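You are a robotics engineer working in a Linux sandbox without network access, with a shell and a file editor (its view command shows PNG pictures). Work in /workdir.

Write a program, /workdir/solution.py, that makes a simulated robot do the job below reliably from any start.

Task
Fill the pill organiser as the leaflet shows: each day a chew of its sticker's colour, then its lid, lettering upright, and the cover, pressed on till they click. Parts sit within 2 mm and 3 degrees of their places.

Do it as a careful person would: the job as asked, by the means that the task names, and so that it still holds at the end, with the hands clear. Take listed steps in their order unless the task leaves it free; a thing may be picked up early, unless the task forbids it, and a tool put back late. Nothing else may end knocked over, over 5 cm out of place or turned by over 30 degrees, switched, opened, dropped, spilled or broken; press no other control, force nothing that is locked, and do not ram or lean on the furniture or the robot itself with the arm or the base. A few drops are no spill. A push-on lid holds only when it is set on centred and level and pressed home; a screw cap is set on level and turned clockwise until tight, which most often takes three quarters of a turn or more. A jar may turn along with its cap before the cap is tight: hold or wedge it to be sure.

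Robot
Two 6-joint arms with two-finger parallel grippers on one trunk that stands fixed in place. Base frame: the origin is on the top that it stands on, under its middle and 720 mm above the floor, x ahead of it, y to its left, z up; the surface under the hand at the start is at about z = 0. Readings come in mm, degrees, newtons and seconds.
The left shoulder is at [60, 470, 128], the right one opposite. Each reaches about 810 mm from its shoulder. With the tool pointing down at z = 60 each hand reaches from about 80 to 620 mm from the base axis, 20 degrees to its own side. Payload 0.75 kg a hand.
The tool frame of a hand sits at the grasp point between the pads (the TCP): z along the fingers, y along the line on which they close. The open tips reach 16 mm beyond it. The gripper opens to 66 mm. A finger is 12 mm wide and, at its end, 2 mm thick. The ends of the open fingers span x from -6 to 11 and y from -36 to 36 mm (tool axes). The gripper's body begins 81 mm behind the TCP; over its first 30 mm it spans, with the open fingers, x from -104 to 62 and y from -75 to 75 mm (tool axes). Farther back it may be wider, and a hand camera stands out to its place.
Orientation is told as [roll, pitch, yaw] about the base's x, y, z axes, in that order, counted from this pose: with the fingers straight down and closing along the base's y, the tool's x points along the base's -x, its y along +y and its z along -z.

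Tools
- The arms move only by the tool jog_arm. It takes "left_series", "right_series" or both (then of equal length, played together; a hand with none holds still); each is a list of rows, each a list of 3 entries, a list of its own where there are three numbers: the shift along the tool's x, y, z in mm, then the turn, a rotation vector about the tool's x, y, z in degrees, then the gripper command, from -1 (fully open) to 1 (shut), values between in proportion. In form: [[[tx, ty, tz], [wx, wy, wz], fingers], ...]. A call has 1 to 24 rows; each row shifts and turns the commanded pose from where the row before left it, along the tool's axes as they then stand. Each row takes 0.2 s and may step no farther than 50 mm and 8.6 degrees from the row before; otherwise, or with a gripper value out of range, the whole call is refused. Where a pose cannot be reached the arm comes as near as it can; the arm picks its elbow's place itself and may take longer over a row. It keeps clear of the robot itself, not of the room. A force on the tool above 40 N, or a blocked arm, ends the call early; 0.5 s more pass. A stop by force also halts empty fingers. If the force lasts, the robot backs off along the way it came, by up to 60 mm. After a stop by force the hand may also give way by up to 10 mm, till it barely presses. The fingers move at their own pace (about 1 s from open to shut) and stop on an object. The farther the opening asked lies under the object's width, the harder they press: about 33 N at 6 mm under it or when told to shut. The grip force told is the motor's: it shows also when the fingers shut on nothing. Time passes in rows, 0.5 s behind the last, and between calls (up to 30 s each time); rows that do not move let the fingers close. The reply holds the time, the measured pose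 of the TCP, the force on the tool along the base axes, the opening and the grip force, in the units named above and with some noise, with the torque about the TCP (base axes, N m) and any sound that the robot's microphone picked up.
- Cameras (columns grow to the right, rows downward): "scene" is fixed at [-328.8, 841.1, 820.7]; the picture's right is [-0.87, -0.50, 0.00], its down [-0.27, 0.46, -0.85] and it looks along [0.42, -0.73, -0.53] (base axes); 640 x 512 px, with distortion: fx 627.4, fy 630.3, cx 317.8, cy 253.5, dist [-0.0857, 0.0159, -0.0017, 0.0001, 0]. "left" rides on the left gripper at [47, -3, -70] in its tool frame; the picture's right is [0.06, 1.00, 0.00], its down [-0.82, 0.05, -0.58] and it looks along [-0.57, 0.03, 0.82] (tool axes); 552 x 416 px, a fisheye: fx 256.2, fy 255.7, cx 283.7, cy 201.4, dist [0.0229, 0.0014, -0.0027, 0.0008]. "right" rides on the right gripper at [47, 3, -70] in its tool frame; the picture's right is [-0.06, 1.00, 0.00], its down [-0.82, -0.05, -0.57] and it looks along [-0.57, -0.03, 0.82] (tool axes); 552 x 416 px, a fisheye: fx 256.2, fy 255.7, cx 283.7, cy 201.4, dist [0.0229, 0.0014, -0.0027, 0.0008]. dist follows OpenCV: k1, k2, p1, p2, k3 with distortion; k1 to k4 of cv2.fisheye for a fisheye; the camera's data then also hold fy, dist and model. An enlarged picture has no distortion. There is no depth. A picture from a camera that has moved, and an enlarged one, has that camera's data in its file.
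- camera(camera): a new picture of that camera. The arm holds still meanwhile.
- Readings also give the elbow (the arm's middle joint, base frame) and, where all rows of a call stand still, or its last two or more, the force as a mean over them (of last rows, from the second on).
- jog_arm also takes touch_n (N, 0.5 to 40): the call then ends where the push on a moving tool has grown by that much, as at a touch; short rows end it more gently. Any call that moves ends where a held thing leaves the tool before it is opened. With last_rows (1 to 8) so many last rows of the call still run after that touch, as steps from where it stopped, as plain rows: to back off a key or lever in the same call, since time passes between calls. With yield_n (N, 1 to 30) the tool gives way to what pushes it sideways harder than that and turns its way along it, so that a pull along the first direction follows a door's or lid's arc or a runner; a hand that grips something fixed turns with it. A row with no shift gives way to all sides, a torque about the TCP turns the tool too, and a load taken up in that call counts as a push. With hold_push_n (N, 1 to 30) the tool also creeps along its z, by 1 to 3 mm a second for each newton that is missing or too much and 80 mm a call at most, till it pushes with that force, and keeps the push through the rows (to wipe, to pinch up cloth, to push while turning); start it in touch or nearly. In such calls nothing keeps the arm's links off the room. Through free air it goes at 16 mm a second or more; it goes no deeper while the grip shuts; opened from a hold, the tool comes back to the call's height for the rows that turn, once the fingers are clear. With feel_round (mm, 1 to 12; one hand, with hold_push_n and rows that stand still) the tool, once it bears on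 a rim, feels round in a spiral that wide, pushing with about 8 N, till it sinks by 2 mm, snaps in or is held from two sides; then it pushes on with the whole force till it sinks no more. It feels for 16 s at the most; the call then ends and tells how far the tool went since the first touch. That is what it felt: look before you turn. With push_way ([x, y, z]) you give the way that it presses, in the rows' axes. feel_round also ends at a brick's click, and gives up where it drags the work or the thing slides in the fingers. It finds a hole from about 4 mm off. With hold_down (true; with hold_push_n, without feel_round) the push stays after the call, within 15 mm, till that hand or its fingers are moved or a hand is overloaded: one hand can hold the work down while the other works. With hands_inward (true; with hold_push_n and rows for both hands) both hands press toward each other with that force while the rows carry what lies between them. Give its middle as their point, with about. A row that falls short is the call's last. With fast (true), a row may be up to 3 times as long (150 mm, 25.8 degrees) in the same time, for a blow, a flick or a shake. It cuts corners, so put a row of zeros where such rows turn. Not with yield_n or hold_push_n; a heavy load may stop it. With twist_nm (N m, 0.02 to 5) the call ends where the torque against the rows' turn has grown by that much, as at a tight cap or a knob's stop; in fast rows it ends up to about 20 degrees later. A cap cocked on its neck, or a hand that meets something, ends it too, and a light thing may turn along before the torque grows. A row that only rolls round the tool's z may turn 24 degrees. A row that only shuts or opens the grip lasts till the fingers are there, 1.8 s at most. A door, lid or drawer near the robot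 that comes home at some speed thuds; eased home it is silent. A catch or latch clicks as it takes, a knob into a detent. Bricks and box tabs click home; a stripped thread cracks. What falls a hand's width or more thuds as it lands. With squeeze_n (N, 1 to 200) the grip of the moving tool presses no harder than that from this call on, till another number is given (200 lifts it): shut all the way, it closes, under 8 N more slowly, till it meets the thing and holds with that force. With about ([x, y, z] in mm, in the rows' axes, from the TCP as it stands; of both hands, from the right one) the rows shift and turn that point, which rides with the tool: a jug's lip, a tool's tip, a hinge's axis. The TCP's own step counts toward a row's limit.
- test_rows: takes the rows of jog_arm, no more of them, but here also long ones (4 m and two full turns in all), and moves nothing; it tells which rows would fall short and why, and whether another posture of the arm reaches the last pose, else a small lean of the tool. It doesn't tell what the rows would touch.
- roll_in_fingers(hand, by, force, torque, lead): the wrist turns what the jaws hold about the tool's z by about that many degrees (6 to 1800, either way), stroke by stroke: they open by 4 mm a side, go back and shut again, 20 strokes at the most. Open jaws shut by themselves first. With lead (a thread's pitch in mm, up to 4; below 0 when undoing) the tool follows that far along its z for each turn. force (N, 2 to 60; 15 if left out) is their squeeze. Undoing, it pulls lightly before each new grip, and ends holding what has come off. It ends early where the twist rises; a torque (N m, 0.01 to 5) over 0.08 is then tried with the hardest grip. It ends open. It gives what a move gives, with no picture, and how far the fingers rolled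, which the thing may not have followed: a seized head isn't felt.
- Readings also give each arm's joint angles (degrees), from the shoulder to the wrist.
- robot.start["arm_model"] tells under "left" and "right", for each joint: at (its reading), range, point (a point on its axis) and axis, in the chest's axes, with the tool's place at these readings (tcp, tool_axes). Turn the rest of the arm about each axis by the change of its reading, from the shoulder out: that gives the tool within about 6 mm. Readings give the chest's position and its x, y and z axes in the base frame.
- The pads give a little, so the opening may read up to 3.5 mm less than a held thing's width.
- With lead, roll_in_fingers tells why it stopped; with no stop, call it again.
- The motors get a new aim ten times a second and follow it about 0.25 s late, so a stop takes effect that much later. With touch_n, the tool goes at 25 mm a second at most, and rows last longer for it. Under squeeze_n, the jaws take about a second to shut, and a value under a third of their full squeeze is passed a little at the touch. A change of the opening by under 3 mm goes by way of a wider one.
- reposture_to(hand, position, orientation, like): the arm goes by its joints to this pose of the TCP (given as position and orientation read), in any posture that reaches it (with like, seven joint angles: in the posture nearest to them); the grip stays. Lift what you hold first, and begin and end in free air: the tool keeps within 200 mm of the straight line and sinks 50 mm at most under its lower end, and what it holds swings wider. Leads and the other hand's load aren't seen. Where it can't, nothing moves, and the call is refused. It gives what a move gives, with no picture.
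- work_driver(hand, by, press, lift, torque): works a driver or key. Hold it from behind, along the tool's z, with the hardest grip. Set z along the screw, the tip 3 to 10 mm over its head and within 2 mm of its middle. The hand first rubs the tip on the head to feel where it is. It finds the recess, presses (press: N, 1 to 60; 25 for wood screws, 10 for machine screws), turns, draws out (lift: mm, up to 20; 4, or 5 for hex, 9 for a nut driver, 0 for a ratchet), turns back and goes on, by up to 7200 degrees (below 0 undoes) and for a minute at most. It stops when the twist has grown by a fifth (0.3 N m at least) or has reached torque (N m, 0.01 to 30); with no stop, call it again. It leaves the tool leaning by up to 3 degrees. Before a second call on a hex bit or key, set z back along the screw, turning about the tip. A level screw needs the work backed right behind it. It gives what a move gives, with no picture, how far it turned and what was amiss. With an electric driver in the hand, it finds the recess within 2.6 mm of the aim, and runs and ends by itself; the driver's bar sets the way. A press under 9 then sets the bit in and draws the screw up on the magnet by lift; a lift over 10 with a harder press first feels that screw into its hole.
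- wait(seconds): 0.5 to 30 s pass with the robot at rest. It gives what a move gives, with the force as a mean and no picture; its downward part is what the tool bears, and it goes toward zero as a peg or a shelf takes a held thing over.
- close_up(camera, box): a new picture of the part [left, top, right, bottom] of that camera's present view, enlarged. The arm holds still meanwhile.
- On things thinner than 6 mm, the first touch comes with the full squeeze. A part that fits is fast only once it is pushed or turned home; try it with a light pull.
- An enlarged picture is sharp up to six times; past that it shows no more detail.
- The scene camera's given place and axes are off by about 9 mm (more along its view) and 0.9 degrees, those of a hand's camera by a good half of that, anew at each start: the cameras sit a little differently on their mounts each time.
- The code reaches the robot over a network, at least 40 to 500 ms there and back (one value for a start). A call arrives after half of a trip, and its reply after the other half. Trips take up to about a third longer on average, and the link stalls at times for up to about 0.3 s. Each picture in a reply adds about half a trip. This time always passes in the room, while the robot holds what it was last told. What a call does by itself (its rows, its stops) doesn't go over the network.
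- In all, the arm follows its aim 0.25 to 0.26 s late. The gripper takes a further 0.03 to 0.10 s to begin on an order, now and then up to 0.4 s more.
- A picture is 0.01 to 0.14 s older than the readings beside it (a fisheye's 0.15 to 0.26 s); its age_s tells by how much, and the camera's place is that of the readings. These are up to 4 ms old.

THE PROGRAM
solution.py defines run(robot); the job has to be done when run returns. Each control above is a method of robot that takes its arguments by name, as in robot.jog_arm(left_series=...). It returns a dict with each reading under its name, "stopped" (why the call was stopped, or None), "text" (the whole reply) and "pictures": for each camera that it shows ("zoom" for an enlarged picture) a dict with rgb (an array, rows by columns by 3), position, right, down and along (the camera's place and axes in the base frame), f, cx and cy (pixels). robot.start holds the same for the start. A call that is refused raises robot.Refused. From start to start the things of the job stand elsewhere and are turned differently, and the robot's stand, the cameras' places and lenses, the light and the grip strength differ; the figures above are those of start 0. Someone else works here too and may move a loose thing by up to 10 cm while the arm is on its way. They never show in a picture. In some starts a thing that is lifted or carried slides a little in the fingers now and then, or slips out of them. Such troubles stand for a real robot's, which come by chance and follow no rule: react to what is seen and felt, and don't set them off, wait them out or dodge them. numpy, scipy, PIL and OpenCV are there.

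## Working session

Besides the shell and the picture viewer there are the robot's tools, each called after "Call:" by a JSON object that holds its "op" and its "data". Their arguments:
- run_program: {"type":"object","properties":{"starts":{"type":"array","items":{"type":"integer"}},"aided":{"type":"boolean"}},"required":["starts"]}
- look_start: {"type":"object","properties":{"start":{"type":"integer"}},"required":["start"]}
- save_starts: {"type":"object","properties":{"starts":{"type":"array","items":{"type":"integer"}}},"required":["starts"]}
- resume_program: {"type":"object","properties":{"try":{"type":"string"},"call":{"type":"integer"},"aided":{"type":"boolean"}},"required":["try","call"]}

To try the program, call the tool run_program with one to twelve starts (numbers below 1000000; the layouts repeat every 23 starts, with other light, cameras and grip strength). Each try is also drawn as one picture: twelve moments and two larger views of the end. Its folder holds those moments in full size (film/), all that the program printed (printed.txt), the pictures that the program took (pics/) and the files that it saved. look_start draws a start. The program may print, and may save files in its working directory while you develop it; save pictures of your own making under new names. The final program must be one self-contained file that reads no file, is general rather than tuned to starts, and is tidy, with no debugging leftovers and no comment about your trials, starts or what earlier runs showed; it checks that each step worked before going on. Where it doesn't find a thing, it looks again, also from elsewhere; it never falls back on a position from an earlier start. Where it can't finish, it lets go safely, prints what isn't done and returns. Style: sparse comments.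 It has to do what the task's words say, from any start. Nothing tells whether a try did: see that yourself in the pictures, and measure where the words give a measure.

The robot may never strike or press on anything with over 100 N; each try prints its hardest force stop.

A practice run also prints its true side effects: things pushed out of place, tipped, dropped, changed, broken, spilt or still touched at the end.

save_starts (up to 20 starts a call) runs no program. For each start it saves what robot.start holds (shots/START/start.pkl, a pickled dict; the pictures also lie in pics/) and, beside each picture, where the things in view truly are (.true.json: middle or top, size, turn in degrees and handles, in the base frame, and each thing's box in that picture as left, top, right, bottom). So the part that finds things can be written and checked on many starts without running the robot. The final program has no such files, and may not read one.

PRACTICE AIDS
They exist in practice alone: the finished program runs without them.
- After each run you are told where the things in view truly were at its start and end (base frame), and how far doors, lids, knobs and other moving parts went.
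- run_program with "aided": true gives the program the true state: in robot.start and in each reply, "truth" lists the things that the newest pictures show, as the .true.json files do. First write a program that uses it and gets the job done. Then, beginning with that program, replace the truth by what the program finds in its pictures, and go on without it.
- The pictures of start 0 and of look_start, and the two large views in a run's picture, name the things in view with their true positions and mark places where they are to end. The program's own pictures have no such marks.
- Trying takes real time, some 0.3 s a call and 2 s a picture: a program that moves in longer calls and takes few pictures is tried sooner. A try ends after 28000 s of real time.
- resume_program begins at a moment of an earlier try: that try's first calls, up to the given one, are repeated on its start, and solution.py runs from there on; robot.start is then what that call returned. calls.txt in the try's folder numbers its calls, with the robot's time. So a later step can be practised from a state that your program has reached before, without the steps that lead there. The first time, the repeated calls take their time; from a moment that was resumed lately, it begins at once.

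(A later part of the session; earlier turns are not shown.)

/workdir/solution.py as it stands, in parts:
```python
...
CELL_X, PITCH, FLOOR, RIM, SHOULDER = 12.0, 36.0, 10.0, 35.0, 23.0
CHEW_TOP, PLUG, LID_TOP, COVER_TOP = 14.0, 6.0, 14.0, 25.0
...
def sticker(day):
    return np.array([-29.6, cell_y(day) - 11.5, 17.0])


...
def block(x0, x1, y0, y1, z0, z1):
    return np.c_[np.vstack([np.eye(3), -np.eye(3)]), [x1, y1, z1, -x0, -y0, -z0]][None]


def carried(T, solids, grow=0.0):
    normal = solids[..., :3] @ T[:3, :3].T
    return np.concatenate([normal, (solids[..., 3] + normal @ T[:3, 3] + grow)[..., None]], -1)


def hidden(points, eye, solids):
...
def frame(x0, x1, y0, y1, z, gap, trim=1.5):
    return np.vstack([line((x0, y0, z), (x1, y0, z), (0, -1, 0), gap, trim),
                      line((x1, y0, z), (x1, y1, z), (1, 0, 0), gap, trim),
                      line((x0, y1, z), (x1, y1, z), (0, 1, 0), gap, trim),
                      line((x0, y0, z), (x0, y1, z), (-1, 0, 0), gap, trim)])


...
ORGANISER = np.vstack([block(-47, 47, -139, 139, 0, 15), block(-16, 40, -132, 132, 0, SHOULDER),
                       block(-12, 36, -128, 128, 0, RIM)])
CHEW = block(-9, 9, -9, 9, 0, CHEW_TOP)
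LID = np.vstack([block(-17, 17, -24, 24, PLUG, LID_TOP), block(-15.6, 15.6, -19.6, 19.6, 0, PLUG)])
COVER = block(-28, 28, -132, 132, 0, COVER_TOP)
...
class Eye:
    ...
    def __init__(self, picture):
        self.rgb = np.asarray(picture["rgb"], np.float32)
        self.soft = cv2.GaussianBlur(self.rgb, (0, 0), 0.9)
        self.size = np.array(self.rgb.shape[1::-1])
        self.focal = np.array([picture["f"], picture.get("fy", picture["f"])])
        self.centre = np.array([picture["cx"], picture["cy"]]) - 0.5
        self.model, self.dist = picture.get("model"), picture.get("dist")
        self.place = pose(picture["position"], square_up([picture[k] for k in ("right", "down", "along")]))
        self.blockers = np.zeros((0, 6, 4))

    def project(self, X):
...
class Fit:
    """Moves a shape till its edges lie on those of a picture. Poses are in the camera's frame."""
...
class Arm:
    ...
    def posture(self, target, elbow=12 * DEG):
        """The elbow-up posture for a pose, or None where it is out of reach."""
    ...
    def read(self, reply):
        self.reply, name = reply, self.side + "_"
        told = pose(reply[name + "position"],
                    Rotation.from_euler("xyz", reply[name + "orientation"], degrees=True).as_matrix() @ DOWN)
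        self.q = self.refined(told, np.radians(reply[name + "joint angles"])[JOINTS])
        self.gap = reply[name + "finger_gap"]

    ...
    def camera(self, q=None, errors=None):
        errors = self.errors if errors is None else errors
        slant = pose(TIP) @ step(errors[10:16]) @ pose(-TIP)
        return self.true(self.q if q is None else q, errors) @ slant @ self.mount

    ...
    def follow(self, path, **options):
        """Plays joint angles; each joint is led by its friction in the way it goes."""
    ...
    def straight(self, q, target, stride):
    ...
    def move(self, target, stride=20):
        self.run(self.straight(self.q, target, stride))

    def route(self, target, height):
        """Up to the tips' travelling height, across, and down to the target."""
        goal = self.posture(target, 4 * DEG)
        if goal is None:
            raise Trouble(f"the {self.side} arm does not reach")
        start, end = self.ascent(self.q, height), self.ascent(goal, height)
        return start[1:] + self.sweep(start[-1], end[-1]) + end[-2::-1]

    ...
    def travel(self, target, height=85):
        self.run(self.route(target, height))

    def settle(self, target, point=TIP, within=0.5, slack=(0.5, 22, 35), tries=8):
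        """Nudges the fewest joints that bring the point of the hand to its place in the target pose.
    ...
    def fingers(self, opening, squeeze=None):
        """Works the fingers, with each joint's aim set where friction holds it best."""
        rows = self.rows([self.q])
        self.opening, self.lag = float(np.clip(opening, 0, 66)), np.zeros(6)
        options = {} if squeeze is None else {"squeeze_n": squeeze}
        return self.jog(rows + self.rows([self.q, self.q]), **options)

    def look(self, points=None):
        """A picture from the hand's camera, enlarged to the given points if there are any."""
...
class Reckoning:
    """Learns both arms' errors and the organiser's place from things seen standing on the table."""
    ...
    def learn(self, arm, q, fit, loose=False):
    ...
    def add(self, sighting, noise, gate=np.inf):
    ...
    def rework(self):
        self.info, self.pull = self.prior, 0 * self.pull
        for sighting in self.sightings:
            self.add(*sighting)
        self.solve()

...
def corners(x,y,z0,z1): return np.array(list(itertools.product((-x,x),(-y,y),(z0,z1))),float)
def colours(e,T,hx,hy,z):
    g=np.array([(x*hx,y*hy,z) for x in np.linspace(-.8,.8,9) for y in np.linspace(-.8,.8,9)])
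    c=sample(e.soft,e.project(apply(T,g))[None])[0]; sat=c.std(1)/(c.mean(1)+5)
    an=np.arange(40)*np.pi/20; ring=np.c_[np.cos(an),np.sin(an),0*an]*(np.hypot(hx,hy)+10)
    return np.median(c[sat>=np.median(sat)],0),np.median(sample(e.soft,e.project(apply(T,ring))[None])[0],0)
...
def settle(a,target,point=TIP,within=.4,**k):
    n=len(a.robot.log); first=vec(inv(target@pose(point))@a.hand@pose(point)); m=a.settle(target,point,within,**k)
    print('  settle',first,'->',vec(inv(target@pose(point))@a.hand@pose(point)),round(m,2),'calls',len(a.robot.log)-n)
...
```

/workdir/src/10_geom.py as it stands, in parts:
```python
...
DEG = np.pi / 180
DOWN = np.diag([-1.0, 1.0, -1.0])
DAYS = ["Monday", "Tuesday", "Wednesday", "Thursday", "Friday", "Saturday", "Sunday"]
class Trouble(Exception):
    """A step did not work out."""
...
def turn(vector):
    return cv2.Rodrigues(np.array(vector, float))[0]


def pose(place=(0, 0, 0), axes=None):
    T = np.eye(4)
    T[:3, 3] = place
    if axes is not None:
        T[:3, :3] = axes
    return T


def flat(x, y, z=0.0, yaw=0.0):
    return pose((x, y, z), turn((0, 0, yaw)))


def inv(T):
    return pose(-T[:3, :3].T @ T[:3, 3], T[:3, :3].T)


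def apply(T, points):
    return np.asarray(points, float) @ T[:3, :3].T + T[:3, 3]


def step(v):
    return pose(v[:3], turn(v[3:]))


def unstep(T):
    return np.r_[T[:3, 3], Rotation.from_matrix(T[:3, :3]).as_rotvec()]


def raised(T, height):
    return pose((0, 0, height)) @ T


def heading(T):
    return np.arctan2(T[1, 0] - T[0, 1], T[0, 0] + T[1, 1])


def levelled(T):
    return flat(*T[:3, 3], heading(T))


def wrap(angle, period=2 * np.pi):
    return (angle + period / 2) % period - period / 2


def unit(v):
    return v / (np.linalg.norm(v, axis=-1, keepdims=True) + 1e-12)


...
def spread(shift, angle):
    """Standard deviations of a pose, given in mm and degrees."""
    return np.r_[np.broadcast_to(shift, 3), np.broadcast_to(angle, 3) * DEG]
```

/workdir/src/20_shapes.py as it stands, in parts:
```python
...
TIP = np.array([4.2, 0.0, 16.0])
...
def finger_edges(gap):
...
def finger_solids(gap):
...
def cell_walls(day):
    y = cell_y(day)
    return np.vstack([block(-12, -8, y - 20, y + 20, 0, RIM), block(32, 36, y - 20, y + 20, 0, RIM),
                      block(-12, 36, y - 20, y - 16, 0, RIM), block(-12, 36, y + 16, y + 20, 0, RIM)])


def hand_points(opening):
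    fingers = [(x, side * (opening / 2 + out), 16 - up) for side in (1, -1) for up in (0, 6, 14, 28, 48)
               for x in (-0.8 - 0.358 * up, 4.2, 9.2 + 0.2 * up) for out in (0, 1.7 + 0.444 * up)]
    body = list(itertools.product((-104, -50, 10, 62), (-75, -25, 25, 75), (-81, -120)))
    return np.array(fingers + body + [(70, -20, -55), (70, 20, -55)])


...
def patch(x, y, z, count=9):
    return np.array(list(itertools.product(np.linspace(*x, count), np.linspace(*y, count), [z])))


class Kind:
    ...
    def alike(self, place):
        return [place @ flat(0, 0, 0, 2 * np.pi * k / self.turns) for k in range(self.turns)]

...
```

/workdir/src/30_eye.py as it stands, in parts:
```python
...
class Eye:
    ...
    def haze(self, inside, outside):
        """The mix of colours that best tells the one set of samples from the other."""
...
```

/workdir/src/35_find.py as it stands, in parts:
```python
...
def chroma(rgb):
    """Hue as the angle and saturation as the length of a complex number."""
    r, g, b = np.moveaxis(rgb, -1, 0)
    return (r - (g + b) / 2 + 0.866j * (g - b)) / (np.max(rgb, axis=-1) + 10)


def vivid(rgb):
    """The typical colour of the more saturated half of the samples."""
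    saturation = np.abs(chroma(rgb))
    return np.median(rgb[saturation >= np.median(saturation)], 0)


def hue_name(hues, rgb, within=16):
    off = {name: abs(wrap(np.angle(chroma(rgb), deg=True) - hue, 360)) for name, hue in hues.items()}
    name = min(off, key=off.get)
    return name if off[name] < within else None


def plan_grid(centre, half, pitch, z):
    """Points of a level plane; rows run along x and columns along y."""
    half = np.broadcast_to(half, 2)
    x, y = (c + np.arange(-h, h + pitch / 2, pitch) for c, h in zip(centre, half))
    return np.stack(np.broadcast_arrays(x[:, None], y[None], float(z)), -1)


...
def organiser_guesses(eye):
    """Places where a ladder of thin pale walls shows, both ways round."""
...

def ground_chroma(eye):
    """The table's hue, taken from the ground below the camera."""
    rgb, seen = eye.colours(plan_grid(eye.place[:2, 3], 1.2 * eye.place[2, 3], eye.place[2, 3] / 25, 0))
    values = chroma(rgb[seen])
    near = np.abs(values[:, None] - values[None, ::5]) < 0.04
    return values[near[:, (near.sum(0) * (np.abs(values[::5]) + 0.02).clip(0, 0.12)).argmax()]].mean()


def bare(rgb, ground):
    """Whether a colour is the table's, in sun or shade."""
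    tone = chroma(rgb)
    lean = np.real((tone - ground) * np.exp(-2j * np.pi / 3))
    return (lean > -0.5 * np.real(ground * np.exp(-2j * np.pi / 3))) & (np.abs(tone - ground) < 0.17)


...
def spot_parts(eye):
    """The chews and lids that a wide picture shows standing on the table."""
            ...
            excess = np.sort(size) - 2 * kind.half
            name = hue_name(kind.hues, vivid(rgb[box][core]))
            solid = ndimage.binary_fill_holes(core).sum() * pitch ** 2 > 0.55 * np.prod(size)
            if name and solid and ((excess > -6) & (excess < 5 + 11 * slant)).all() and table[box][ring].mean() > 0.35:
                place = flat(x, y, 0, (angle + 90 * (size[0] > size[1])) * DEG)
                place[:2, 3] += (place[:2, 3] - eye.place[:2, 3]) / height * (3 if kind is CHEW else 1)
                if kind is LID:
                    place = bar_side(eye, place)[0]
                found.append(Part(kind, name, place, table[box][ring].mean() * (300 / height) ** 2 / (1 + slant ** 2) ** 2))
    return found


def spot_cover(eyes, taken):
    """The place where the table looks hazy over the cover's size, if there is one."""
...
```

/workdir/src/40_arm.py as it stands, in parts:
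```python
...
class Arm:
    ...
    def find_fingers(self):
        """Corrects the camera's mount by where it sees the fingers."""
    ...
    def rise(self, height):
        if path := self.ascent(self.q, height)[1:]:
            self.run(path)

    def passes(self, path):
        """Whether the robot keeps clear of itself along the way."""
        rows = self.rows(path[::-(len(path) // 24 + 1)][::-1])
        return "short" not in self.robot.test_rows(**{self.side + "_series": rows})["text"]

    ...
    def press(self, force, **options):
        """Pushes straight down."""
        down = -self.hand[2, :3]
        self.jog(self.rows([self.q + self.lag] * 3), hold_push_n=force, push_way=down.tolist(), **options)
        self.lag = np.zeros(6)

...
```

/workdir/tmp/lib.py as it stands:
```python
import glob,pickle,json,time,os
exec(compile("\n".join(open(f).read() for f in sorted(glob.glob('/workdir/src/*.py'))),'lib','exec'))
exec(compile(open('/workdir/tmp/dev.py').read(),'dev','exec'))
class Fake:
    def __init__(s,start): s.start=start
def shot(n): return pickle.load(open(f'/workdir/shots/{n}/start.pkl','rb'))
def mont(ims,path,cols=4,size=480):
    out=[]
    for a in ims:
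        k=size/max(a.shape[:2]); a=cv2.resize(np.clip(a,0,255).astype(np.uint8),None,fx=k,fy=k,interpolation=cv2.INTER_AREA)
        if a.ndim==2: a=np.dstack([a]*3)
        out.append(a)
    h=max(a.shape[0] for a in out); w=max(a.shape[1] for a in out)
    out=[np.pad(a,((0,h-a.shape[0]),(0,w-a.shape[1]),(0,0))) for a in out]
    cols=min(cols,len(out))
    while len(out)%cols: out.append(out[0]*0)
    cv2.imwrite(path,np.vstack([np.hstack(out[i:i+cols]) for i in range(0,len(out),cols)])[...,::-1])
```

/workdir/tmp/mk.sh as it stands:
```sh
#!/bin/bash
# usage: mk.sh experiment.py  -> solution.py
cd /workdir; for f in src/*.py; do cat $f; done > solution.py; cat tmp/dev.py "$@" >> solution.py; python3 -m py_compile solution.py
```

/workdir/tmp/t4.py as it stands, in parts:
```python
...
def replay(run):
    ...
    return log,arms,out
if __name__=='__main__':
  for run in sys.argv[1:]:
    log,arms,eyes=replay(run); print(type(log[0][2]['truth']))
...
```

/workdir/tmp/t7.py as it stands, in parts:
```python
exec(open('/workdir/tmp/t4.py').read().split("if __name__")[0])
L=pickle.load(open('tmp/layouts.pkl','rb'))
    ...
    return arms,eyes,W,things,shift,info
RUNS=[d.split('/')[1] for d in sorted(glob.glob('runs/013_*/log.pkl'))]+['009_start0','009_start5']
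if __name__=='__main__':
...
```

```bash
cd /workdir && cat > src/55_table.py <<'E'
# ---------------------------------------------------------------- the table

class Table:
    """The loose parts, and the room that pictures have shown to be empty."""

    def __init__(self, reckoning):
        self.reckoning, self.parts, self.views = reckoning, [], []

    @property
    def built(self):
        tall = block(-16, 40, -132, 132, 0, SHOULDER + COVER_TOP)
        return carried(self.reckoning.organiser, np.vstack([ORGANISER[:1], tall]))

    def note(self, eye):
        ground = ground_chroma(eye)
        self.views.append((eye, ground))
        for part in [part for part in self.parts if part.kind is not COVER]:
            rgb, seen = eye.colours(apply(part.place, patch((-12, 12), (-12, 12), 10)))
            if seen.all() and bare(rgb, ground).mean() > 0.9 and sharpness(eye, part.place) > 0.3 * part.weight:
                self.parts.remove(part)
        for spot in spot_parts(eye):
            if not hidden(apply(spot.place, [spot.kind.pivot]), eye.place[:3, 3], self.built)[0]:
                self.merge(spot)

    def merge(self, spot):
        for part in self.parts:
            if np.linalg.norm((part.place - spot.place)[:2, 3]) < (200 if spot.kind is part.kind is COVER else 19):
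                if spot.weight > 0.7 * part.weight:
                    part.kind, part.name, part.weight = spot.kind, spot.name, spot.weight
                    part.place = min(spot.kind.alike(spot.place), key=lambda place: apart(place, part.place)[1])
                return
        self.parts.append(spot)

    def forget(self, part):
        self.parts = [other for other in self.parts if other is not part]

    def candidates(self, kind, name):
        found = [part for part in self.parts if part.kind is kind and part.name == name]
        best = max([part.weight for part in found], default=0)
        return [part for part in found if part.weight >= min(0.3, best)]

    def risk(self, points, without):
        """For each set of points, how near it comes to things and how much of it is in unseen room."""
        solids = np.vstack([self.built] + [carried(part.place, part.kind.solid) for part in self.parts if part is not without])
        every = points.reshape(-1, 3)
        gaps = (every @ solids[..., :3].transpose(0, 2, 1) - solids[:, None, :, 3]).max(2).min(0)
        gaps = np.minimum(gaps, every[:, 2]).reshape(points.shape[:2]).min(1)
        empty = np.zeros(points.shape[:2], bool)
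        for eye, ground in self.views:
            rgb, seen = eye.colours(points)
            empty |= seen & bare(rgb, ground)
        return (6 - gaps).clip(0) ** 2 / 5 + 15 * (1 - empty.mean(1))

    def free_spots(self, part):
        """Clear places that both arms reach, the roomiest first."""
        spots = plan_grid((220, 0), (140, 160), 20, 0).reshape(-1, 3)
        cost = sum(self.risk(spots[:, None] + patch((-size, size), (-size, size), 6, 7), part)
                   for size in part.kind.half.max() + np.array([12, 24, 40]))
        cost += np.linalg.norm(spots - (180, -20, 0), axis=1) / 80
        return spots[np.argsort(cost)[:6]]


E
cat > src/60_job.py <<'E'
# ---------------------------------------------------------------- the job

# Where a hand looks from: x, y, z, yaw, pitch.
OUTLOOKS = {"right": [(330, -100, 200, 0, 10), (400, -200, 250, 90, 10), (300, -120, 150, 160, 0), (200, -130, 250, 90, 15),
                      (150, -330, 270, 90, 10), (440, -400, 270, 0, 10), (250, -470, 270, 0, 10)],
            "left": [(290, 20, 190, -10, 10), (370, 120, 240, -90, 10), (270, 10, 150, -160, 0), (170, 130, 260, -90, 15),
                     (200, 330, 270, -90, 10), (400, 280, 270, -20, 10)]}
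TRAVEL, HOVER = 72, 65


def outlook(x, y, z, yaw, pitch):
    return flat(x, y, z, yaw * DEG) @ pose(axes=turn((0, pitch * DEG, 0)) @ DOWN)


def strain(arm, hand):
    """How awkward a pose is for the arm."""
    q, above = arm.posture(hand), arm.posture(raised(hand, 15), 6 * DEG)
    if q is None or above is None:
        return np.inf
    return max(0, 40 - q[2] / DEG) ** 2 / 300 + max(0, abs(q[5]) / DEG - 150) / 10


class Job:
    def __init__(self, robot):
        self.robot, self.arms = robot, [Arm(robot, side) for side in OUTLOOKS]
        self.arm, self.out = self.arms[0], set(self.arms)
        self.reckoning = self.table = self.held = None
        self.colours, self.lids_on, self.refused = [], [], set()
        self.steps = [(CHEW, day) for day in range(7)] + [(LID, day) for day in range(7)] + [(COVER, 3)]

    @property
    def organiser(self):
        return self.reckoning.organiser

    def park(self, arm):
        arm.travel(outlook(300, 0.9 * arm.shoulder[1], 250, 0, 0), 130)
        self.out.discard(arm)

    def use(self, arm):
        for other in self.out - {arm}:
            self.park(other)
        self.arm, self.out = arm, {arm}

    # ------------------------------------------------------------ looking round

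    def tour(self, shift=(0, 0, 0, 0, 0)):
        eyes = []
        for arm in self.arms:
            self.use(arm)
            for view in OUTLOOKS[arm.side]:
                target = outlook(*(view + np.multiply(shift, (1, np.sign(arm.shoulder[1]), 1, 1, 1))))
                if arm.posture(target) is not None:
                    arm.travel(target, 130)
                    eyes.append(arm.look())
        return eyes

    def survey(self):
        for arm in self.arms:
            arm.find_fingers()
        eyes = []
        for shift in SHIFTS:
            eyes += self.tour(shift)
            if found := first_sight(eyes):
                break
        else:
            raise Trouble("the organiser was not found")
        eye, fit = found
        self.reckoning = Reckoning(self.arms, eye.place @ fit.pose)
        self.table = Table(self.reckoning)
        eyes.sort(key=lambda other: (other is not eye, other.arm is not eye.arm))
        near = [eye for eye in eyes if self.sight_organiser(eye)]
        self.reckoning.rework()
        for eye in eyes:
            eye.place = eye.arm.camera(eye.q)
            eye.blockers = np.vstack([eye.blockers, carried(inv(eye.place) @ self.organiser, ORGANISER, -0.5)])
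        for arm in self.arms:
            arm.white = white_balance([eye for eye in near if eye.arm is arm], self.organiser)
        for eye in eyes:
            eye.rgb /= eye.arm.white
        self.colours = [sticker_colour(near, self.organiser, day) for day in range(7)]
        self.take_stock(eyes)

    def take_stock(self, eyes):
        for eye in eyes:
            self.table.note(eye)
        for cover in spot_cover(eyes, self.organiser):
            self.table.merge(cover)

    def sight_organiser(self, eye, guess=None, blockers=()):
        """The organiser's pose as this picture shows it, or None."""
        arm, pivot = eye.arm, np.array([0, 0, 20.0])
        doubt = self.reckoning.doubt(arm, eye.q, self.organiser, pivot)
        seen = inv(arm.camera(eye.q)) @ (self.organiser if guess is None else guess)
        lids = [carried(seen @ LID.seat(day), LID.solid, 1) for day in self.lids_on]
        options = {"pivot": pivot, "blockers": np.vstack([eye.blockers, *blockers, *lids])}
        fit = Fit(eye, organiser_edges, seen, 2 * doubt, min(30, 3 * np.linalg.norm(doubt[:2])), **options)
        if doubt[1] > 6:
            fit = slide_along(eye, fit, 2 * doubt)
        if fit.share < 0.55 or fit.count < 60:
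            return None
        if guess is None and not self.reckoning.learn(arm, eye.q, fit):
            return None
        eye.place = arm.camera(eye.q)
        return fit

    def measure(self, eye, part, place, sigma, reach, blockers=None):
        """Fits the part's outline, starting from where it is thought to be."""
        kind, (x, y) = part.kind, part.kind.half
        inside, seen = eye.colours(apply(place, patch((-0.8 * x, 0.8 * x), (-0.75 * y, 0.75 * y), kind.top, 15)))
        ring = apply(place, frame(-x - 12, x + 12, -y - 12, y + 12, kind.top / 2, 2)[:, :3])
        outside, around = eye.colours(ring)
        if seen.sum() < 20 or around.sum() < 8:
            raise Trouble(f"the {part} is out of view")
        inside, outside = inside[seen], outside[around]
        tint = eye.haze(inside, outside) if kind is COVER else eye.tint(vivid(inside), dull(outside))
        return Fit(eye, kind.edges, inv(eye.place) @ place, sigma, reach, kind.pivot, tint, blockers)

    # ------------------------------------------------------------ planning

    def holds(self, part, places, lean, opening):
        """For each way of holding the part, the best of these places for it and what that costs."""
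        kind, found = part.kind, []
        for hold in itertools.product(self.arms, (0, 180)[:1 + (kind.turns == 1)], (0, 8, -8, 15, -15, 22, -22, 30, -30)):
            arm, yaw, tilt = hold
            for place in places if abs(tilt) <= lean else ():
                hand = place @ kind.grasp(yaw, tilt)
                if (cost := strain(arm, hand)) < np.inf and self.mark(arm, hand) not in self.refused:
                    found.append((hold, place, cost + abs(tilt) / 25, apply(hand, hand_points(opening)) if opening else None))
        risks = self.table.risk(np.array([way[3] for way in found]), part) if opening and found else np.zeros(len(found))
        ways = [(hold, (cost + risk, place)) for (hold, place, cost, _), risk in zip(found, risks)]
        return dict(sorted(ways, key=lambda way: -way[1][0]))

    @staticmethod
    def mark(arm, hand):
        return arm.side, *np.round(hand[:3, 3] / 5), *np.round(hand[:3, 0] * 10)

    def plan(self, parts, seat):
        """The part, its hold, and its poses where it lies and where it goes: its seat or a resting place."""
        kind = parts[0].kind
        gives = self.holds(parts[0], kind.alike(seat)[::max(1, kind.turns // 2)], kind.lean, 0)
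        takes = {part: self.holds(part, kind.alike(part.place), 30, kind.opening) for part in parts}
        direct = [(cost + gives[hold][0] - part.place[1, 3] / 300, part, hold, place, gives[hold][1])
                  for part in parts for hold, (cost, place) in takes[part].items() if hold in gives]
        best = min(direct, key=lambda way: way[0], default=(np.inf,))
        easiest = min([(cost, k) for k, part in enumerate(parts) for cost, _ in takes[part].values()], default=None)
        if easiest is None or not gives:
            raise Trouble(f"the {parts[0]} is out of reach")
        if best[0] > easiest[0] + 4:
            part = parts[easiest[1]]
            best = min(best, self.relay(part, takes[part], gives), key=lambda way: way[0])
        if best[0] == np.inf:
            raise Trouble(f"the {parts[0]} cannot be brought within reach")
        return best[1:]

    def relay(self, part, takes, gives):
        """A place to put the part down, from which it can be taken to its seat."""
        takes, gives = (sorted(ways.items(), key=lambda way: way[1][0])[:4] for ways in (takes, gives))
        best = (np.inf,)
        for rank, spot in enumerate(self.table.free_spots(part)):
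            for yaw in np.arange(0, 360, 45) * DEG:
                rest = flat(*spot, yaw)
                there, onward = ([cost + strain(hold[0], rest @ part.kind.grasp(*hold[1:])) for hold, (cost, _) in ways]
                                 for ways in (takes, gives))
                hold, (_, place) = takes[np.argmin(there)]
                if (cost := 3 + rank / 5 + min(there) + min(onward)) < best[0]:
                    best = cost, part, hold, place, rest
        return best

    def clear_ways(self, arm, hands):
        """Tries the ways to these poses without moving, and marks the first that fails."""
        q = arm.q
        for hand in hands:
            across, down = arm.route(q, hand, TRAVEL)
            q = (across + down)[-1]
            if not arm.passes(across + down):
                self.refused.add(self.mark(arm, hand))
                return False
        return True

    # ------------------------------------------------------------ handling

    def locate(self, part, sigma, reach):
        arm, kind = self.arm, part.kind
        eye = arm.look(None if kind is COVER else apply(part.place, corners(kind.half, kind.top, 16)))
        fit = self.measure(eye, part, part.place, sigma, reach)
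        if fit.share < 0.55:
            raise Trouble(f"the {part} is not where it was")
        self.reckoning.learn(arm, eye.q, fit, loose=True)
        found = arm.camera() @ fit.pose
        part.place = pose(apply(found, kind.pivot), levelled(found)[:3, :3]) @ pose(-kind.pivot)

    def pick(self, part, grasp):
        """Grips the part; False where it has turned out to lie elsewhere."""
        arm, kind, planned = self.arm, part.kind, part.place
        arm.opening = kind.opening
        arm.travel(planned @ grasp, TRAVEL, descend=False)
        part.weight = min(part.weight, 0.3)
        self.table.note(arm.look())
        if kind is not COVER and part.weight <= 0.3:
            self.table.forget(part)
        if part not in self.table.parts or part.kind is not kind or np.greater(apart(part.place, planned), (10, 20 * DEG)).any():
            return False
        self.locate(part, spread((6, 6, 3), (1, 1, 6)), 9)
        arm.travel(raised(part.place @ grasp, kind.depth + 6), HOVER)
        self.locate(part, spread((3, 3, 1.5), (0.6, 0.6, 3)), 4)
        hand = part.place @ grasp
        arm.settle(raised(hand, kind.depth + 4), within=1.5)
        arm.move(raised(hand, 1))
        arm.settle(hand, within=0.7)
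        arm.fingers(0, kind.squeeze)
        if not self.gripping(part):
            raise Trouble(f"the {part} was missed")
        part.grip, self.held = inv(arm.hand) @ part.place, part
        part.grip = grasp_centred(part.grip, grasp)
        self.table.forget(part)
        return True

    def gripping(self, part):
        return self.arm.opening == 0 and -4.5 < self.arm.gap - part.kind.width < 2.5

    def carry(self, place, above):
        arm, part = self.arm, self.held
        arm.travel(raised(place, above) @ inv(part.grip), TRAVEL)
        if not self.gripping(part):
            raise Trouble(f"the {part} slipped out")

    def feel_grip(self, eye):
        """Sees how the part lies in the fingers."""
        arm, part = self.arm, self.held
        fit = self.measure(eye, part, arm.hand @ part.grip, spread((2, 0.8, 2), (1, 3, 1)), 4)
        if fit.share < 0.45 or not self.gripping(part):
            raise Trouble(f"the {part} has shifted in the fingers")
        part.grip = inv(arm.hand) @ arm.camera() @ fit.pose
        return fit

    def sight(self, seat, organiser=None):
        """Compares the held part with the organiser in one picture; gives the organiser's pose."""
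        arm, part = self.arm, self.held
        kind, near = part.kind, self.organiser if organiser is None else organiser
        view = np.vstack([apply(arm.hand @ part.grip, corners(kind.half, kind.top, 5)),
                          apply(near @ pose((0, seat[1, 3], 17)), corners((42, 54), 18))])
        eye = arm.look(None if kind is COVER else view)
        blockers = [] if kind is COVER else [carried(self.feel_grip(eye).pose, kind.solid, 1)]
        fit = self.sight_organiser(eye, organiser, blockers)
        if fit is None:
            raise Trouble("the organiser is not seen well enough")
        return eye.place @ fit.pose

    def steer(self, place, above, within):
        grip = self.held.grip
        slack = (0.5, 40, 90) if self.held.kind is COVER else (0.5, 15, 30)
        return self.arm.settle(raised(place, above) @ inv(grip), grip[:3, 3], within, slack)

    def align(self, seat, above, organiser, within):
        """Brings the part over its seat till a picture finds it there."""
        arm, part = self.arm, self.held
        arm.move(raised(organiser @ seat, above + 1) @ inv(part.grip), 8)
        for _ in range(4):
            self.steer(organiser @ seat, above, 0.5)
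            organiser = self.sight(seat, organiser)
            shift, twist = apart(arm.hand @ part.grip, organiser @ seat)
            if np.hypot(shift, twist * max(30, part.kind.half[0])) < within:
                break
        return organiser

    def let_go(self, opening):
        arm = self.arm
        arm.fingers(opening)
        self.held = None
        hand = arm.hand
        arm.follow(arm.straight(arm.q, raised(hand, 14), 3))
        arm.rise(HOVER)

    def put_down(self, place):
        arm, part = self.arm, self.held
        self.carry(place, 8)
        self.feel_grip(arm.look(apply(arm.hand @ part.grip, corners(part.kind.half, part.kind.top, 16))))
        self.steer(place, 0.3, 1.0)
        part.place, part.weight = flat(*(arm.hand @ part.grip)[:2, 3], 0, heading(arm.hand @ part.grip)), 1.0
        self.table.parts.append(part)
        self.let_go(part.kind.opening)

    def seat_chew(self, seat):
        self.carry(self.organiser @ seat, RIM - FLOOR + 6)
        organiser = self.align(seat, RIM - FLOOR + 1, self.sight(seat), 2.0)
        organiser = self.align(seat, 7, organiser, 1.5)
        self.align(seat, 1, organiser, 1.0)
        self.let_go(CHEW.width + 3.5)

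    def snap_on(self, seat, clearance, force):
        arm, part = self.arm, self.held
        if part.kind is COVER:
            arm.move(raised(arm.hand, 12))
            self.feel_grip(arm.look())
        self.carry(self.organiser @ seat, clearance + 7)
        organiser = self.sight(seat)
        for _ in range(3):
            organiser = self.align(seat, clearance + 1.5, organiser, 1.0)
            arm.follow(arm.straight(arm.q, raised(organiser @ seat, 1.5) @ inv(part.grip), 3))
            if not arm.clicked:
                arm.press(force, feel_round=3)
            if arm.clicked:
                return self.let_go(part.kind.opening)
        raise Trouble(f"the {part} did not click")

    def inspect(self, part, seat, day):
        """How far the part sits from its seat."""
        arm, kind = self.arm, part.kind
        eye = arm.look(apply(self.organiser @ pose((0, seat[1, 3], 17)), corners((42, 54), 18)))
        found = self.sight_organiser(eye, self.organiser)
        if found is None or kind is COVER:
            return None
        walls = [carried(found.pose, cell_walls(day), 0.3)] if kind is CHEW else []
        fit = self.measure(eye, part, eye.place @ found.pose @ seat, spread((3, 3, 0.7), (0.5, 0.5, 6)), 5,
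                           np.vstack([eye.blockers, *walls]))
        return inv(found.pose @ seat) @ fit.pose if fit.share > 0.45 else None

    # ------------------------------------------------------------ the steps

    def find(self, kind, name):
        for shift in SHIFTS:
            if parts := self.table.candidates(kind, name):
                return parts
            self.take_stock(self.tour(shift))
        raise Trouble(f"no {name} {kind.name} was found")

    def fill(self, kind, day):
        """One try at a step; True once the part is in its place."""
        name = {CHEW: self.colours[day], LID: DAYS[day], COVER: "clear"}[kind]
        part, (arm, yaw, tilt), part.place, goal = self.plan(self.find(kind, name), self.organiser @ kind.seat(day))
        grasp, seat = kind.grasp(yaw, tilt), inv(self.organiser) @ goal
        self.use(arm)
        if not self.clear_ways(arm, [part.place @ grasp, goal @ grasp]) or not self.pick(part, grasp):
            return False
        if goal[2, 3] == 0:
            self.put_down(goal)
            return False
        if kind is CHEW:
            self.seat_chew(seat)
        elif kind is LID:
            self.snap_on(seat, PLUG, 15)
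            self.lids_on.append(day)
        else:
            self.snap_on(seat, RIM - PLUG + LID_TOP - SHOULDER, 20)
        self.inspect(part, seat, day)
        return True

    def recover(self):
        arm, part = self.arm, self.held
        if part and self.gripping(part):
            spot = self.table.free_spots(part)[0]
            self.put_down(flat(*spot, heading(arm.hand @ part.grip)))
        else:
            self.let_go(max(arm.gap + 4, arm.opening))
            self.table.note(arm.look())

    def work(self):
        self.survey()
        while self.steps:
            for _ in range(12):
                try:
                    if self.fill(*self.steps[0]):
                        break
                except Trouble as trouble:
                    print(trouble)
                    self.recover()
            else:
                raise Trouble("too many tries")
            self.steps.pop(0)


def run(robot):
    job = Job(robot)
    try:
        job.work()
    except (Trouble, robot.Refused) as trouble:
        print("Stopped:", trouble)
    for arm in list(job.out):
        job.park(arm)
E
python3 - <<'E'
s=open('/workdir/src/10_geom.py').read()
s=s.replace('''def unit(v):''','''def apart(a, b):
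    """The level distance and the turn between two poses."""
    return np.linalg.norm((a - b)[:2, 3]), abs(wrap(heading(a) - heading(b)))


def unit(v):''')
open('/workdir/src/10_geom.py','w').write(s)
s=open('/workdir/src/35_find.py').read().rstrip()+'\n\n\n'
s=s.replace('''def hue_name(''','''def dull(rgb):
    saturation = np.abs(chroma(rgb))
    return np.median(rgb[saturation <= np.median(saturation)], 0)


def hue_name(''')
s=s.replace('''def ground_chroma(eye):''','''def slide_along(eye, fit, sigma):
    """The cells look alike, so the fit is tried a cell or two further each way."""
    return max((Fit(eye, organiser_edges, fit.pose @ pose((0, k * PITCH, 0)), sigma, 8, fit.pivot) for k in range(-2, 3)),
               key=lambda other: other.score)


def first_sight(eyes):
    """A picture that shows the whole organiser, and its fit."""
    for eye in eyes:
        fits = [Fit(eye, organiser_edges, inv(eye.place) @ guess, spread(12, 3), 8, (0, 0, 20)) for guess in organiser_guesses(eye)]
        fit = slide_along(eye, max(fits, key=lambda fit: fit.score), spread(12, 3))
        if fit.score > 330 and fit.share > 0.85:
            return eye, fit
    return None


def white_balance(eyes, organiser):
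    """A camera's colour cast, from the organiser's white strip."""
    casts = []
    for eye in eyes:
        rgb, seen = eye.colours(apply(organiser, patch((-38, -21), (-125, 125), 16, 30)))
        if seen.sum() > 100:
            rgb = rgb[seen]
            casts.append(unit(np.median(rgb[rgb.min(1) >= np.percentile(rgb.min(1), 60)], 0)))
    return np.median(casts, 0) * 3 ** 0.5 if casts else np.ones(3, np.float32)


def sticker_colour(eyes, organiser, day):
    votes = dict.fromkeys(CHEW.hues, 0)
    for eye in eyes:
        rgb, seen = eye.colours(apply(organiser, sticker(day) + patch((-2.5, 2.5), (-2.5, 2.5), 0, 5)))
        if seen.all():
            votes[hue_name(CHEW.hues, vivid(rgb), 180)] += abs(chroma(vivid(rgb))) * sharpness(eye, organiser @ pose(sticker(day)))
    return max(votes, key=votes.get)


def sharpness(eye, place):
    """How good a view the picture has of a place: 1 from 300 mm straight above."""
    ray = place[:3, 3] - eye.place[:3, 3]
    return (300 * ray[2] / (ray @ ray)) ** 2


def ground_chroma(eye):''')
s=s.replace("table[box][ring].mean() * (300 / height) ** 2 / (1 + slant ** 2) ** 2","table[box][ring].mean() * sharpness(eye, place)")
open('/workdir/src/35_find.py','w').write(s)
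s=open('/workdir/src/60_job.py').read()
s=s.replace("TRAVEL, HOVER = 72, 65\n","SHIFTS = [(0, 0, 0, 0, 0), (-40, 40, 30, 35, 5), (30, 20, -20, -35, -5)]\nTRAVEL, HOVER = 72, 65\n")
s=s.replace('''        part.grip, self.held = inv(arm.hand) @ part.place, part
        part.grip = grasp_centred(part.grip, grasp)
''','''        x, _, z, _, pitch, _ = unstep(grasp @ inv(hand) @ part.place)
        part.grip, self.held = inv(grasp) @ step([x, 0, z, 0, pitch, 0]), part
''').replace('''        arm.fingers(0, kind.squeeze)
''','''        hand = arm.hand
        arm.fingers(0, kind.squeeze)
''').replace('''        hand = part.place @ grasp
        arm.settle(raised(hand, kind.depth + 4), within=1.5)
        arm.move(raised(hand, 1))
        arm.settle(hand, within=0.7)
''','''        arm.settle(raised(part.place @ grasp, kind.depth + 4), within=1.5)
        arm.move(raised(part.place @ grasp, 1))
        arm.settle(part.place @ grasp, within=0.7)
''')
open('/workdir/src/60_job.py','w').write(s)
E
cat > tmp/dev.py <<'E'
import pickle,time,traceback
np.set_printoptions(precision=1,suppress=True,linewidth=200)
def draw(eye,fits,text='',z=1):
    im=eye.rgb*min(3,200/max(np.percentile(eye.rgb,98),1))
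    im=np.ascontiguousarray(cv2.resize(im.clip(0,255).astype(np.uint8),None,fx=z,fy=z,interpolation=cv2.INTER_CUBIC))
    for f in fits:
        if not f.count: continue
        at=(eye.project(apply(f.pose,f.edges[:,:3]))+.5)*z-.5
        for p,a in zip(at,f.agree): cv2.circle(im,(int(p[0]*16),int(p[1]*16)),14,(0,255,0) if a else (255,0,0),-1,cv2.LINE_AA,4)
    cv2.putText(im,text,(4,16),0,.5,(255,255,0),1,cv2.LINE_AA)
    return im
def vec(T): return unstep(T)/np.r_[1,1,1,DEG,DEG,DEG]
class Rec:
    def __init__(s,robot):
        s.r=robot; s.start=robot.start; s.log=[('start',{},robot.start)]; s.Refused=robot.Refused; s.hook=None
    def __getattr__(s,n):
        def f(**k):
            t=time.time()
            r=getattr(s.r,n)(**k); r['_dt']=time.time()-t; s.log.append((n,k,r))
            if s.hook: s.hook(n,k,r)
            return r
        return f
    def save(s): pickle.dump(s.log,open('log.pkl','wb'))
E
cat > tmp/trace.py <<'E'
# development wrapper: writes trace.txt and overlays, prints little
_run=run; TR=[]; EYES=[]; JOB=[]; STOP_AFTER=None
def tr(*a): TR.append(f'[{len(JOB[0].robot.log)-1 if JOB else 0}] '+' '.join(str(x) for x in a))
_print=print
def print(*a): tr('PRINT',*a); _print(f'[{len(JOB[0].robot.log)-1}]',*a)
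_Fi=Fit.__init__
def _fi(s,eye,shape,guess,*a,**k):
    _Fi(s,eye,shape,guess,*a,**k); s.guess=guess; eye.__dict__.setdefault('fits',{})[getattr(shape,'__name__','')]=s
Fit.__init__=_fi
_look=Arm.look
def _lk(s,*a):
    e=_look(s,*a); e.n=len(s.robot.log)-1; EYES.append(e); return e
Arm.look=_lk
def wrapm(cls,name,after):
    f=getattr(cls,name)
    def g(s,*a,**k):
        r=f(s,*a,**k); after(s,r,*a,**k); return r
    setattr(cls,name,g)
def truths(job,key):
    for n,k,r in job.robot.log[::-1]:
        if r.get('truth') and n in('camera','close_up'): return [t for t in r['truth'] if key in t['name']]
    return []
def ftxt(f): return 'none' if f is None else f'{f.share:.2f} {f.count} {vec(pose(-f.pivot)@inv(f.guess)@f.pose@pose(f.pivot))}'
wrapm(Job,'measure',lambda s,r,eye,part,*a,**k:tr('  measure',part,ftxt(r)))
wrapm(Job,'sight_organiser',lambda s,r,eye,*a,**k:tr('  org',r is not None,ftxt(r or eye.fits['organiser_edges'])))
wrapm(Job,'sight',lambda s,r,seat,*a:tr('  on seat',vec(inv(r@seat)@s.arm.hand@s.held.grip)))
wrapm(Arm,'settle',lambda s,r,*a,**k:tr('  settle',round(r,2)))
wrapm(Job,'plan',lambda s,r,*a:tr('PLAN',r[0],r[1][0].side,r[1][1:],vec(r[2])[[0,1,5]],'->',vec(r[3])[[0,1,2,5]]))
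wrapm(Job,'clear_ways',lambda s,r,*a:r or tr('  REFUSED',s.robot.log[-1][2]['text'][:200]))
wrapm(Job,'pick',lambda s,r,part,g:tr('  pick',r,part,s.arm.gap,vec(g@part.grip) if r else vec(part.place)))
wrapm(Job,'survey',lambda s,r:tr('SURVEY',vec(s.organiser),s.colours,[(str(p),*[int(v) for v in p.place[:2,3]],round(float(p.weight),2)) for p in s.table.parts]))
RES=[]
def _insp(s,r,part,seat,day):
    o=truths(s,'pill org'); t=''
    if o:
        O=flat(*o[0]['centre'][:2],0,(o[0]['yaw']+90)*DEG); c=apply(O@seat,(0,0,0))
        ts=sorted(truths(s,part.kind.name),key=lambda t:np.hypot(*(t['centre'][:2]-c[:2])))
        if ts: t=f"truth {np.array(ts[0]['centre'])-[*c[:2],0]} yaw {wrap(ts[0]['yaw']-o[0]['yaw'],90):.0f} tilt {ts[0].get('tilt')}"
    tr('DONE',part,day,None if r is None else vec(r),t); RES.append(f"{part.kind.name[0]}{day}:"+('?' if r is None else f"{np.hypot(*r[:2,3]):.1f}/{abs(heading(r))/DEG:.1f}"))
    if STOP_AFTER==(part.kind.name,day): raise Trouble('stop') from None
wrapm(Job,'inspect',_insp)
_ji=Job.__init__
def _jinit(s,r): _ji(s,r); JOB.append(s); SETUP(s)
Job.__init__=_jinit
def SETUP(job): pass
def run(robot):
    R=Rec(robot)
    def hook(n,k,r):
        if r.get('stopped') or r.get('heard'): tr('  EVENT',r.get('heard'),str(r.get('stopped'))[:110])
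    R.hook=hook; t0=time.time()
    try: _run(R)
    except BaseException: _print(traceback.format_exc()[-900:])
    finally:
        _print(' '.join(RES),'calls',len(R.log),'clock',[r['clock'] for _,_,r in R.log if 'clock' in r][-1],'real',int(time.time()-t0))
        open('trace.txt','w').write('\n'.join(TR)+'\n')
        for e in EYES: cv2.imwrite(f'o{e.n:04d}.jpg',draw(e,getattr(e,'fits',{}).values(),str(e.n))[...,::-1])
        R.save()
E
cat > tmp/ov.py <<'E'
import sys,glob,cv2,numpy as np
exec(open('/workdir/tmp/lib.py').read())
d=glob.glob(f'/workdir/runs/{sys.argv[1]}*')[0]; fs=sorted(glob.glob(d+'/o*.jpg')); num=lambda f:int(f[-8:-4])
if ',' in sys.argv[2]: fs=[f for f in fs if num(f) in [int(x) for x in sys.argv[2].split(',') if x]]
else: fs=[f for f in fs if num(f)>=int(sys.argv[2])][:int(sys.argv[3]) if len(sys.argv)>3 else 8]
mont([cv2.imread(f)[...,::-1] for f in fs],'/workdir/tmp/a.png',4 if len(fs)>6 else 3,420 if len(fs)>6 else 500)
E
tmp/mk.sh tmp/trace.py && python3 -c "import solution" && python3 -m pyflakes solution.py 2>/dev/null | head
```

```text
(no output)
```

```bash
cd /workdir && cat > tmp/t11.py <<'E'
exec(open('/workdir/tmp/t4.py').read().split("\nif __name__")[0])
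RUNS=[d.split('/')[1] for d in sorted(glob.glob('runs/013_*/log.pkl'))]
for run_ in RUNS[:int(sys.argv[1])]:
    log,arms,eyes=replay(run_); job=Job(Fake(log[0][2])); A={a.side:a for a in job.arms}
    tags=[r.get('tag','survey') for k,_,r in log[1:] if k in('camera','close_up')]
    for a in job.arms:
        a.mount=inv(max([Fit(a.lens,lambda _:finger_edges(66),inv(a.mount)@pose((0,0,dz)),spread(5,.2),9,TIP) for dz in(-8,0,8)],key=lambda f:f.share).pose); a.find_fingers=lambda:0
    sv=[e for e,t in zip(eyes,tags) if e.model and 'tag' in log[[i for i,x in enumerate(log) if x[0] in('camera','close_up')][eyes.index(e)]][2] and t=='survey']
    for e in sv: e.arm=A[e.arm.side]; e.place=e.arm.camera(e.q); e.blockers=carried(inv(e.arm.mount),finger_solids(66),.7)
    sv.sort(key=lambda e:e.arm.side!='right'); job.tour=lambda s:list(sv)
    t=time.time(); job.survey(); print(run_,vec(job.organiser),job.colours,round(time.time()-t),len(job.reckoning.sightings)); print([(str(p),*[int(v) for v in p.place[:2,3]],round(float(p.weight),2)) for p in job.table.parts])
    out=[]
    for kind,day in job.steps:
        name={CHEW: job.colours[day], LID: DAYS[day], COVER: "clear"}[kind]
        for k in range(3):
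            t=time.time(); part,(arm,yaw,tilt),P,goal=job.plan(job.table.candidates(kind,name),job.organiser@kind.seat(day))
            c=job.holds(part,[P],30,kind.opening)[arm,yaw,tilt][0]
            out.append(f'{kind.name[0]}{day} {arm.side[0]}{tilt} {int(P[0,3])},{int(P[1,3])} c{c:.1f} t{time.time()-t:.0f}'+(f' ->{int(goal[0,3])},{int(goal[1,3])}' if goal[2,3]==0 else ''))
            if goal[2,3]: job.table.forget(part); break
            part.place=goal
    print(' | '.join(out))
E
python3 tmp/t11.py 7
```

```text
013_start1 [314.  -90.4   0.    0.    0.   -0.5] ['pink', 'brown', 'pink', 'green', 'brown', 'pink', 'green'] 14 13
[('Tuesday lid', 197, -276, 0.45), ('Saturday lid', 258, -369, 0.63), ('pink chew', 247, 104, 1.34), ('brown chew', 295, 89, 1.67), ('green chew', 325, 134, 0.52), ('Tuesday lid', 225, 281, 0.07), ('green chew', 281, 248, 0.68), ('pink chew', 412, 139, 0.89), ('brown chew', 478, 76, 0.43), ('Friday lid', 117, -89, 0.75), ('pink chew', 160, 63, 0.69), ('Thursday lid', 359, -321, 0.39), ('Monday lid', 510, -403, 0.64), ('Wednesday lid', 397, -489, 0.47), ('Sunday lid', 179, -445, 0.45), ('clear cover', 456, -136, 0.96)]
c0 l0 412,139 c0.0 t1 | c1 l0 295,89 c0.0 t1 | c2 r0 160,63 c0.0 t1 | c3 l-15 281,248 c0.6 t1 | c4 l0 478,76 c0.8 t2 ->200,-20 | c4 r0 200,-20 c0.0 t1 | c5 r8 247,104 c0.4 t0 | c6 l0 325,134 c0.0 t2 ->200,-20 | c6 r0 200,-20 c0.0 t0 | l0 r0 510,-403 c0.5 t0 | l1 r0 197,-276 c0.0 t0 | l2 r0 397,-489 c0.0 t0 | l3 r0 359,-321 c0.0 t0 | l4 r0 117,-89 c0.0 t0 | l5 r0 258,-369 c0.0 t0 | l6 r0 179,-445 c3.4 t0 | c3 r0 456,-136 c1.3 t0
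013_start12 [314.5 -91.1   0.    0.    0.   -0.3] ['pink', 'brown', 'pink', 'green', 'brown', 'pink', 'green'] 15 13
[('brown chew', 227, -191, 0.74), ('Monday lid', 348, -441, 0.55), ('pink chew', 482, -39, 0.39), ('Sunday lid', 159, -257, 0.6), ('green chew', 174, -116, 0.55), ('Tuesday lid', 226, 294, 0.07), ('green chew', 257, 150, 0.46), ('brown chew', 390, 122, 0.84), ('pink chew', 478, 147, 0.69), ('pink chew', 183, 158, 0.72), ('Tuesday lid', -74, 199, 0.02), ('Saturday lid', 389, -306, 0.66), ('Friday lid', 405, -394, 0.42), ('Tuesday lid', 186, -462, 0.5), ('Thursday lid', 189, -367, 0.07), ('Wednesday lid', 44, -272, 0.1), ('clear cover', 416, -88, 1.19)]
c0 l0 183,158 c0.0 t1 | c1 l0 390,122 c0.0 t1 | c2 l0 478,147 c0.0 t1 | c3 r0 174,-116 c0.0 t1 | c4 r0 227,-191 c0.0 t0 | c5 r-8 482,-39 c2.2 t1 | c6 l0 257,150 c0.0 t2 ->180,-20 | c6 r0 180,-20 c0.0 t0 | l0 r0 348,-441 c0.0 t0 | l1 r8 186,-462 c3.7 t0 | l2 r0 44,-272 c1.9 t0 | l3 r0 189,-367 c0.8 t0 | l4 r0 405,-394 c0.2 t0 | l5 r0 389,-306 c0.2 t0 | l6 r0 159,-257 c0.3 t0 | c3 r0 416,-88 c0.3 t0
013_start2 [319.3 -38.8   0.    0.    0.    0.5] ['pink', 'brown', 'pink', 'green', 'brown', 'pink', 'green'] 14 13
[('brown chew', 237, -120, 1.26), ('brown chew', 293, 159, 1.0), ('Thursday lid', 357, -405, 0.78), ('Wednesday lid', 666, 81, 0.04), ('Sunday lid', 92, -169, 0.7), ('Friday lid', 123, -287, 0.68), ('pink chew', 245, 137, 1.03), ('Monday lid', 370, -298, 0.66), ('Wednesday lid', 459, -289, 0.63), ('green chew', 185, 17, 1.03), ('Saturday lid', 188, -155, 0.87), ('Tuesday lid', 228, 334, 0.08), ('pink chew', 307, 197, 0.63), ('green chew', 337, 331, 0.75), ('Tuesday lid', 407, -481, 0.73), ('clear cover', 428, -80, 0.95)]Traceback (most recent call last):
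  File "/workdir/tmp/t11.py", line 16, in <module>
    t=time.time(); part,(arm,yaw,tilt),P,goal=job.plan(job.table.candidates(kind,name),job.organiser@kind.seat(day))
                                              ~~~~~~~~^^^^^^^^^^^^^^^^^^^^^^^^^^^^^^^^^^^^^^^^^^^^^^^^^^^^^^^^^^^^^^
  File "lib", line 1173, in plan
IndexError: list index out of range
```

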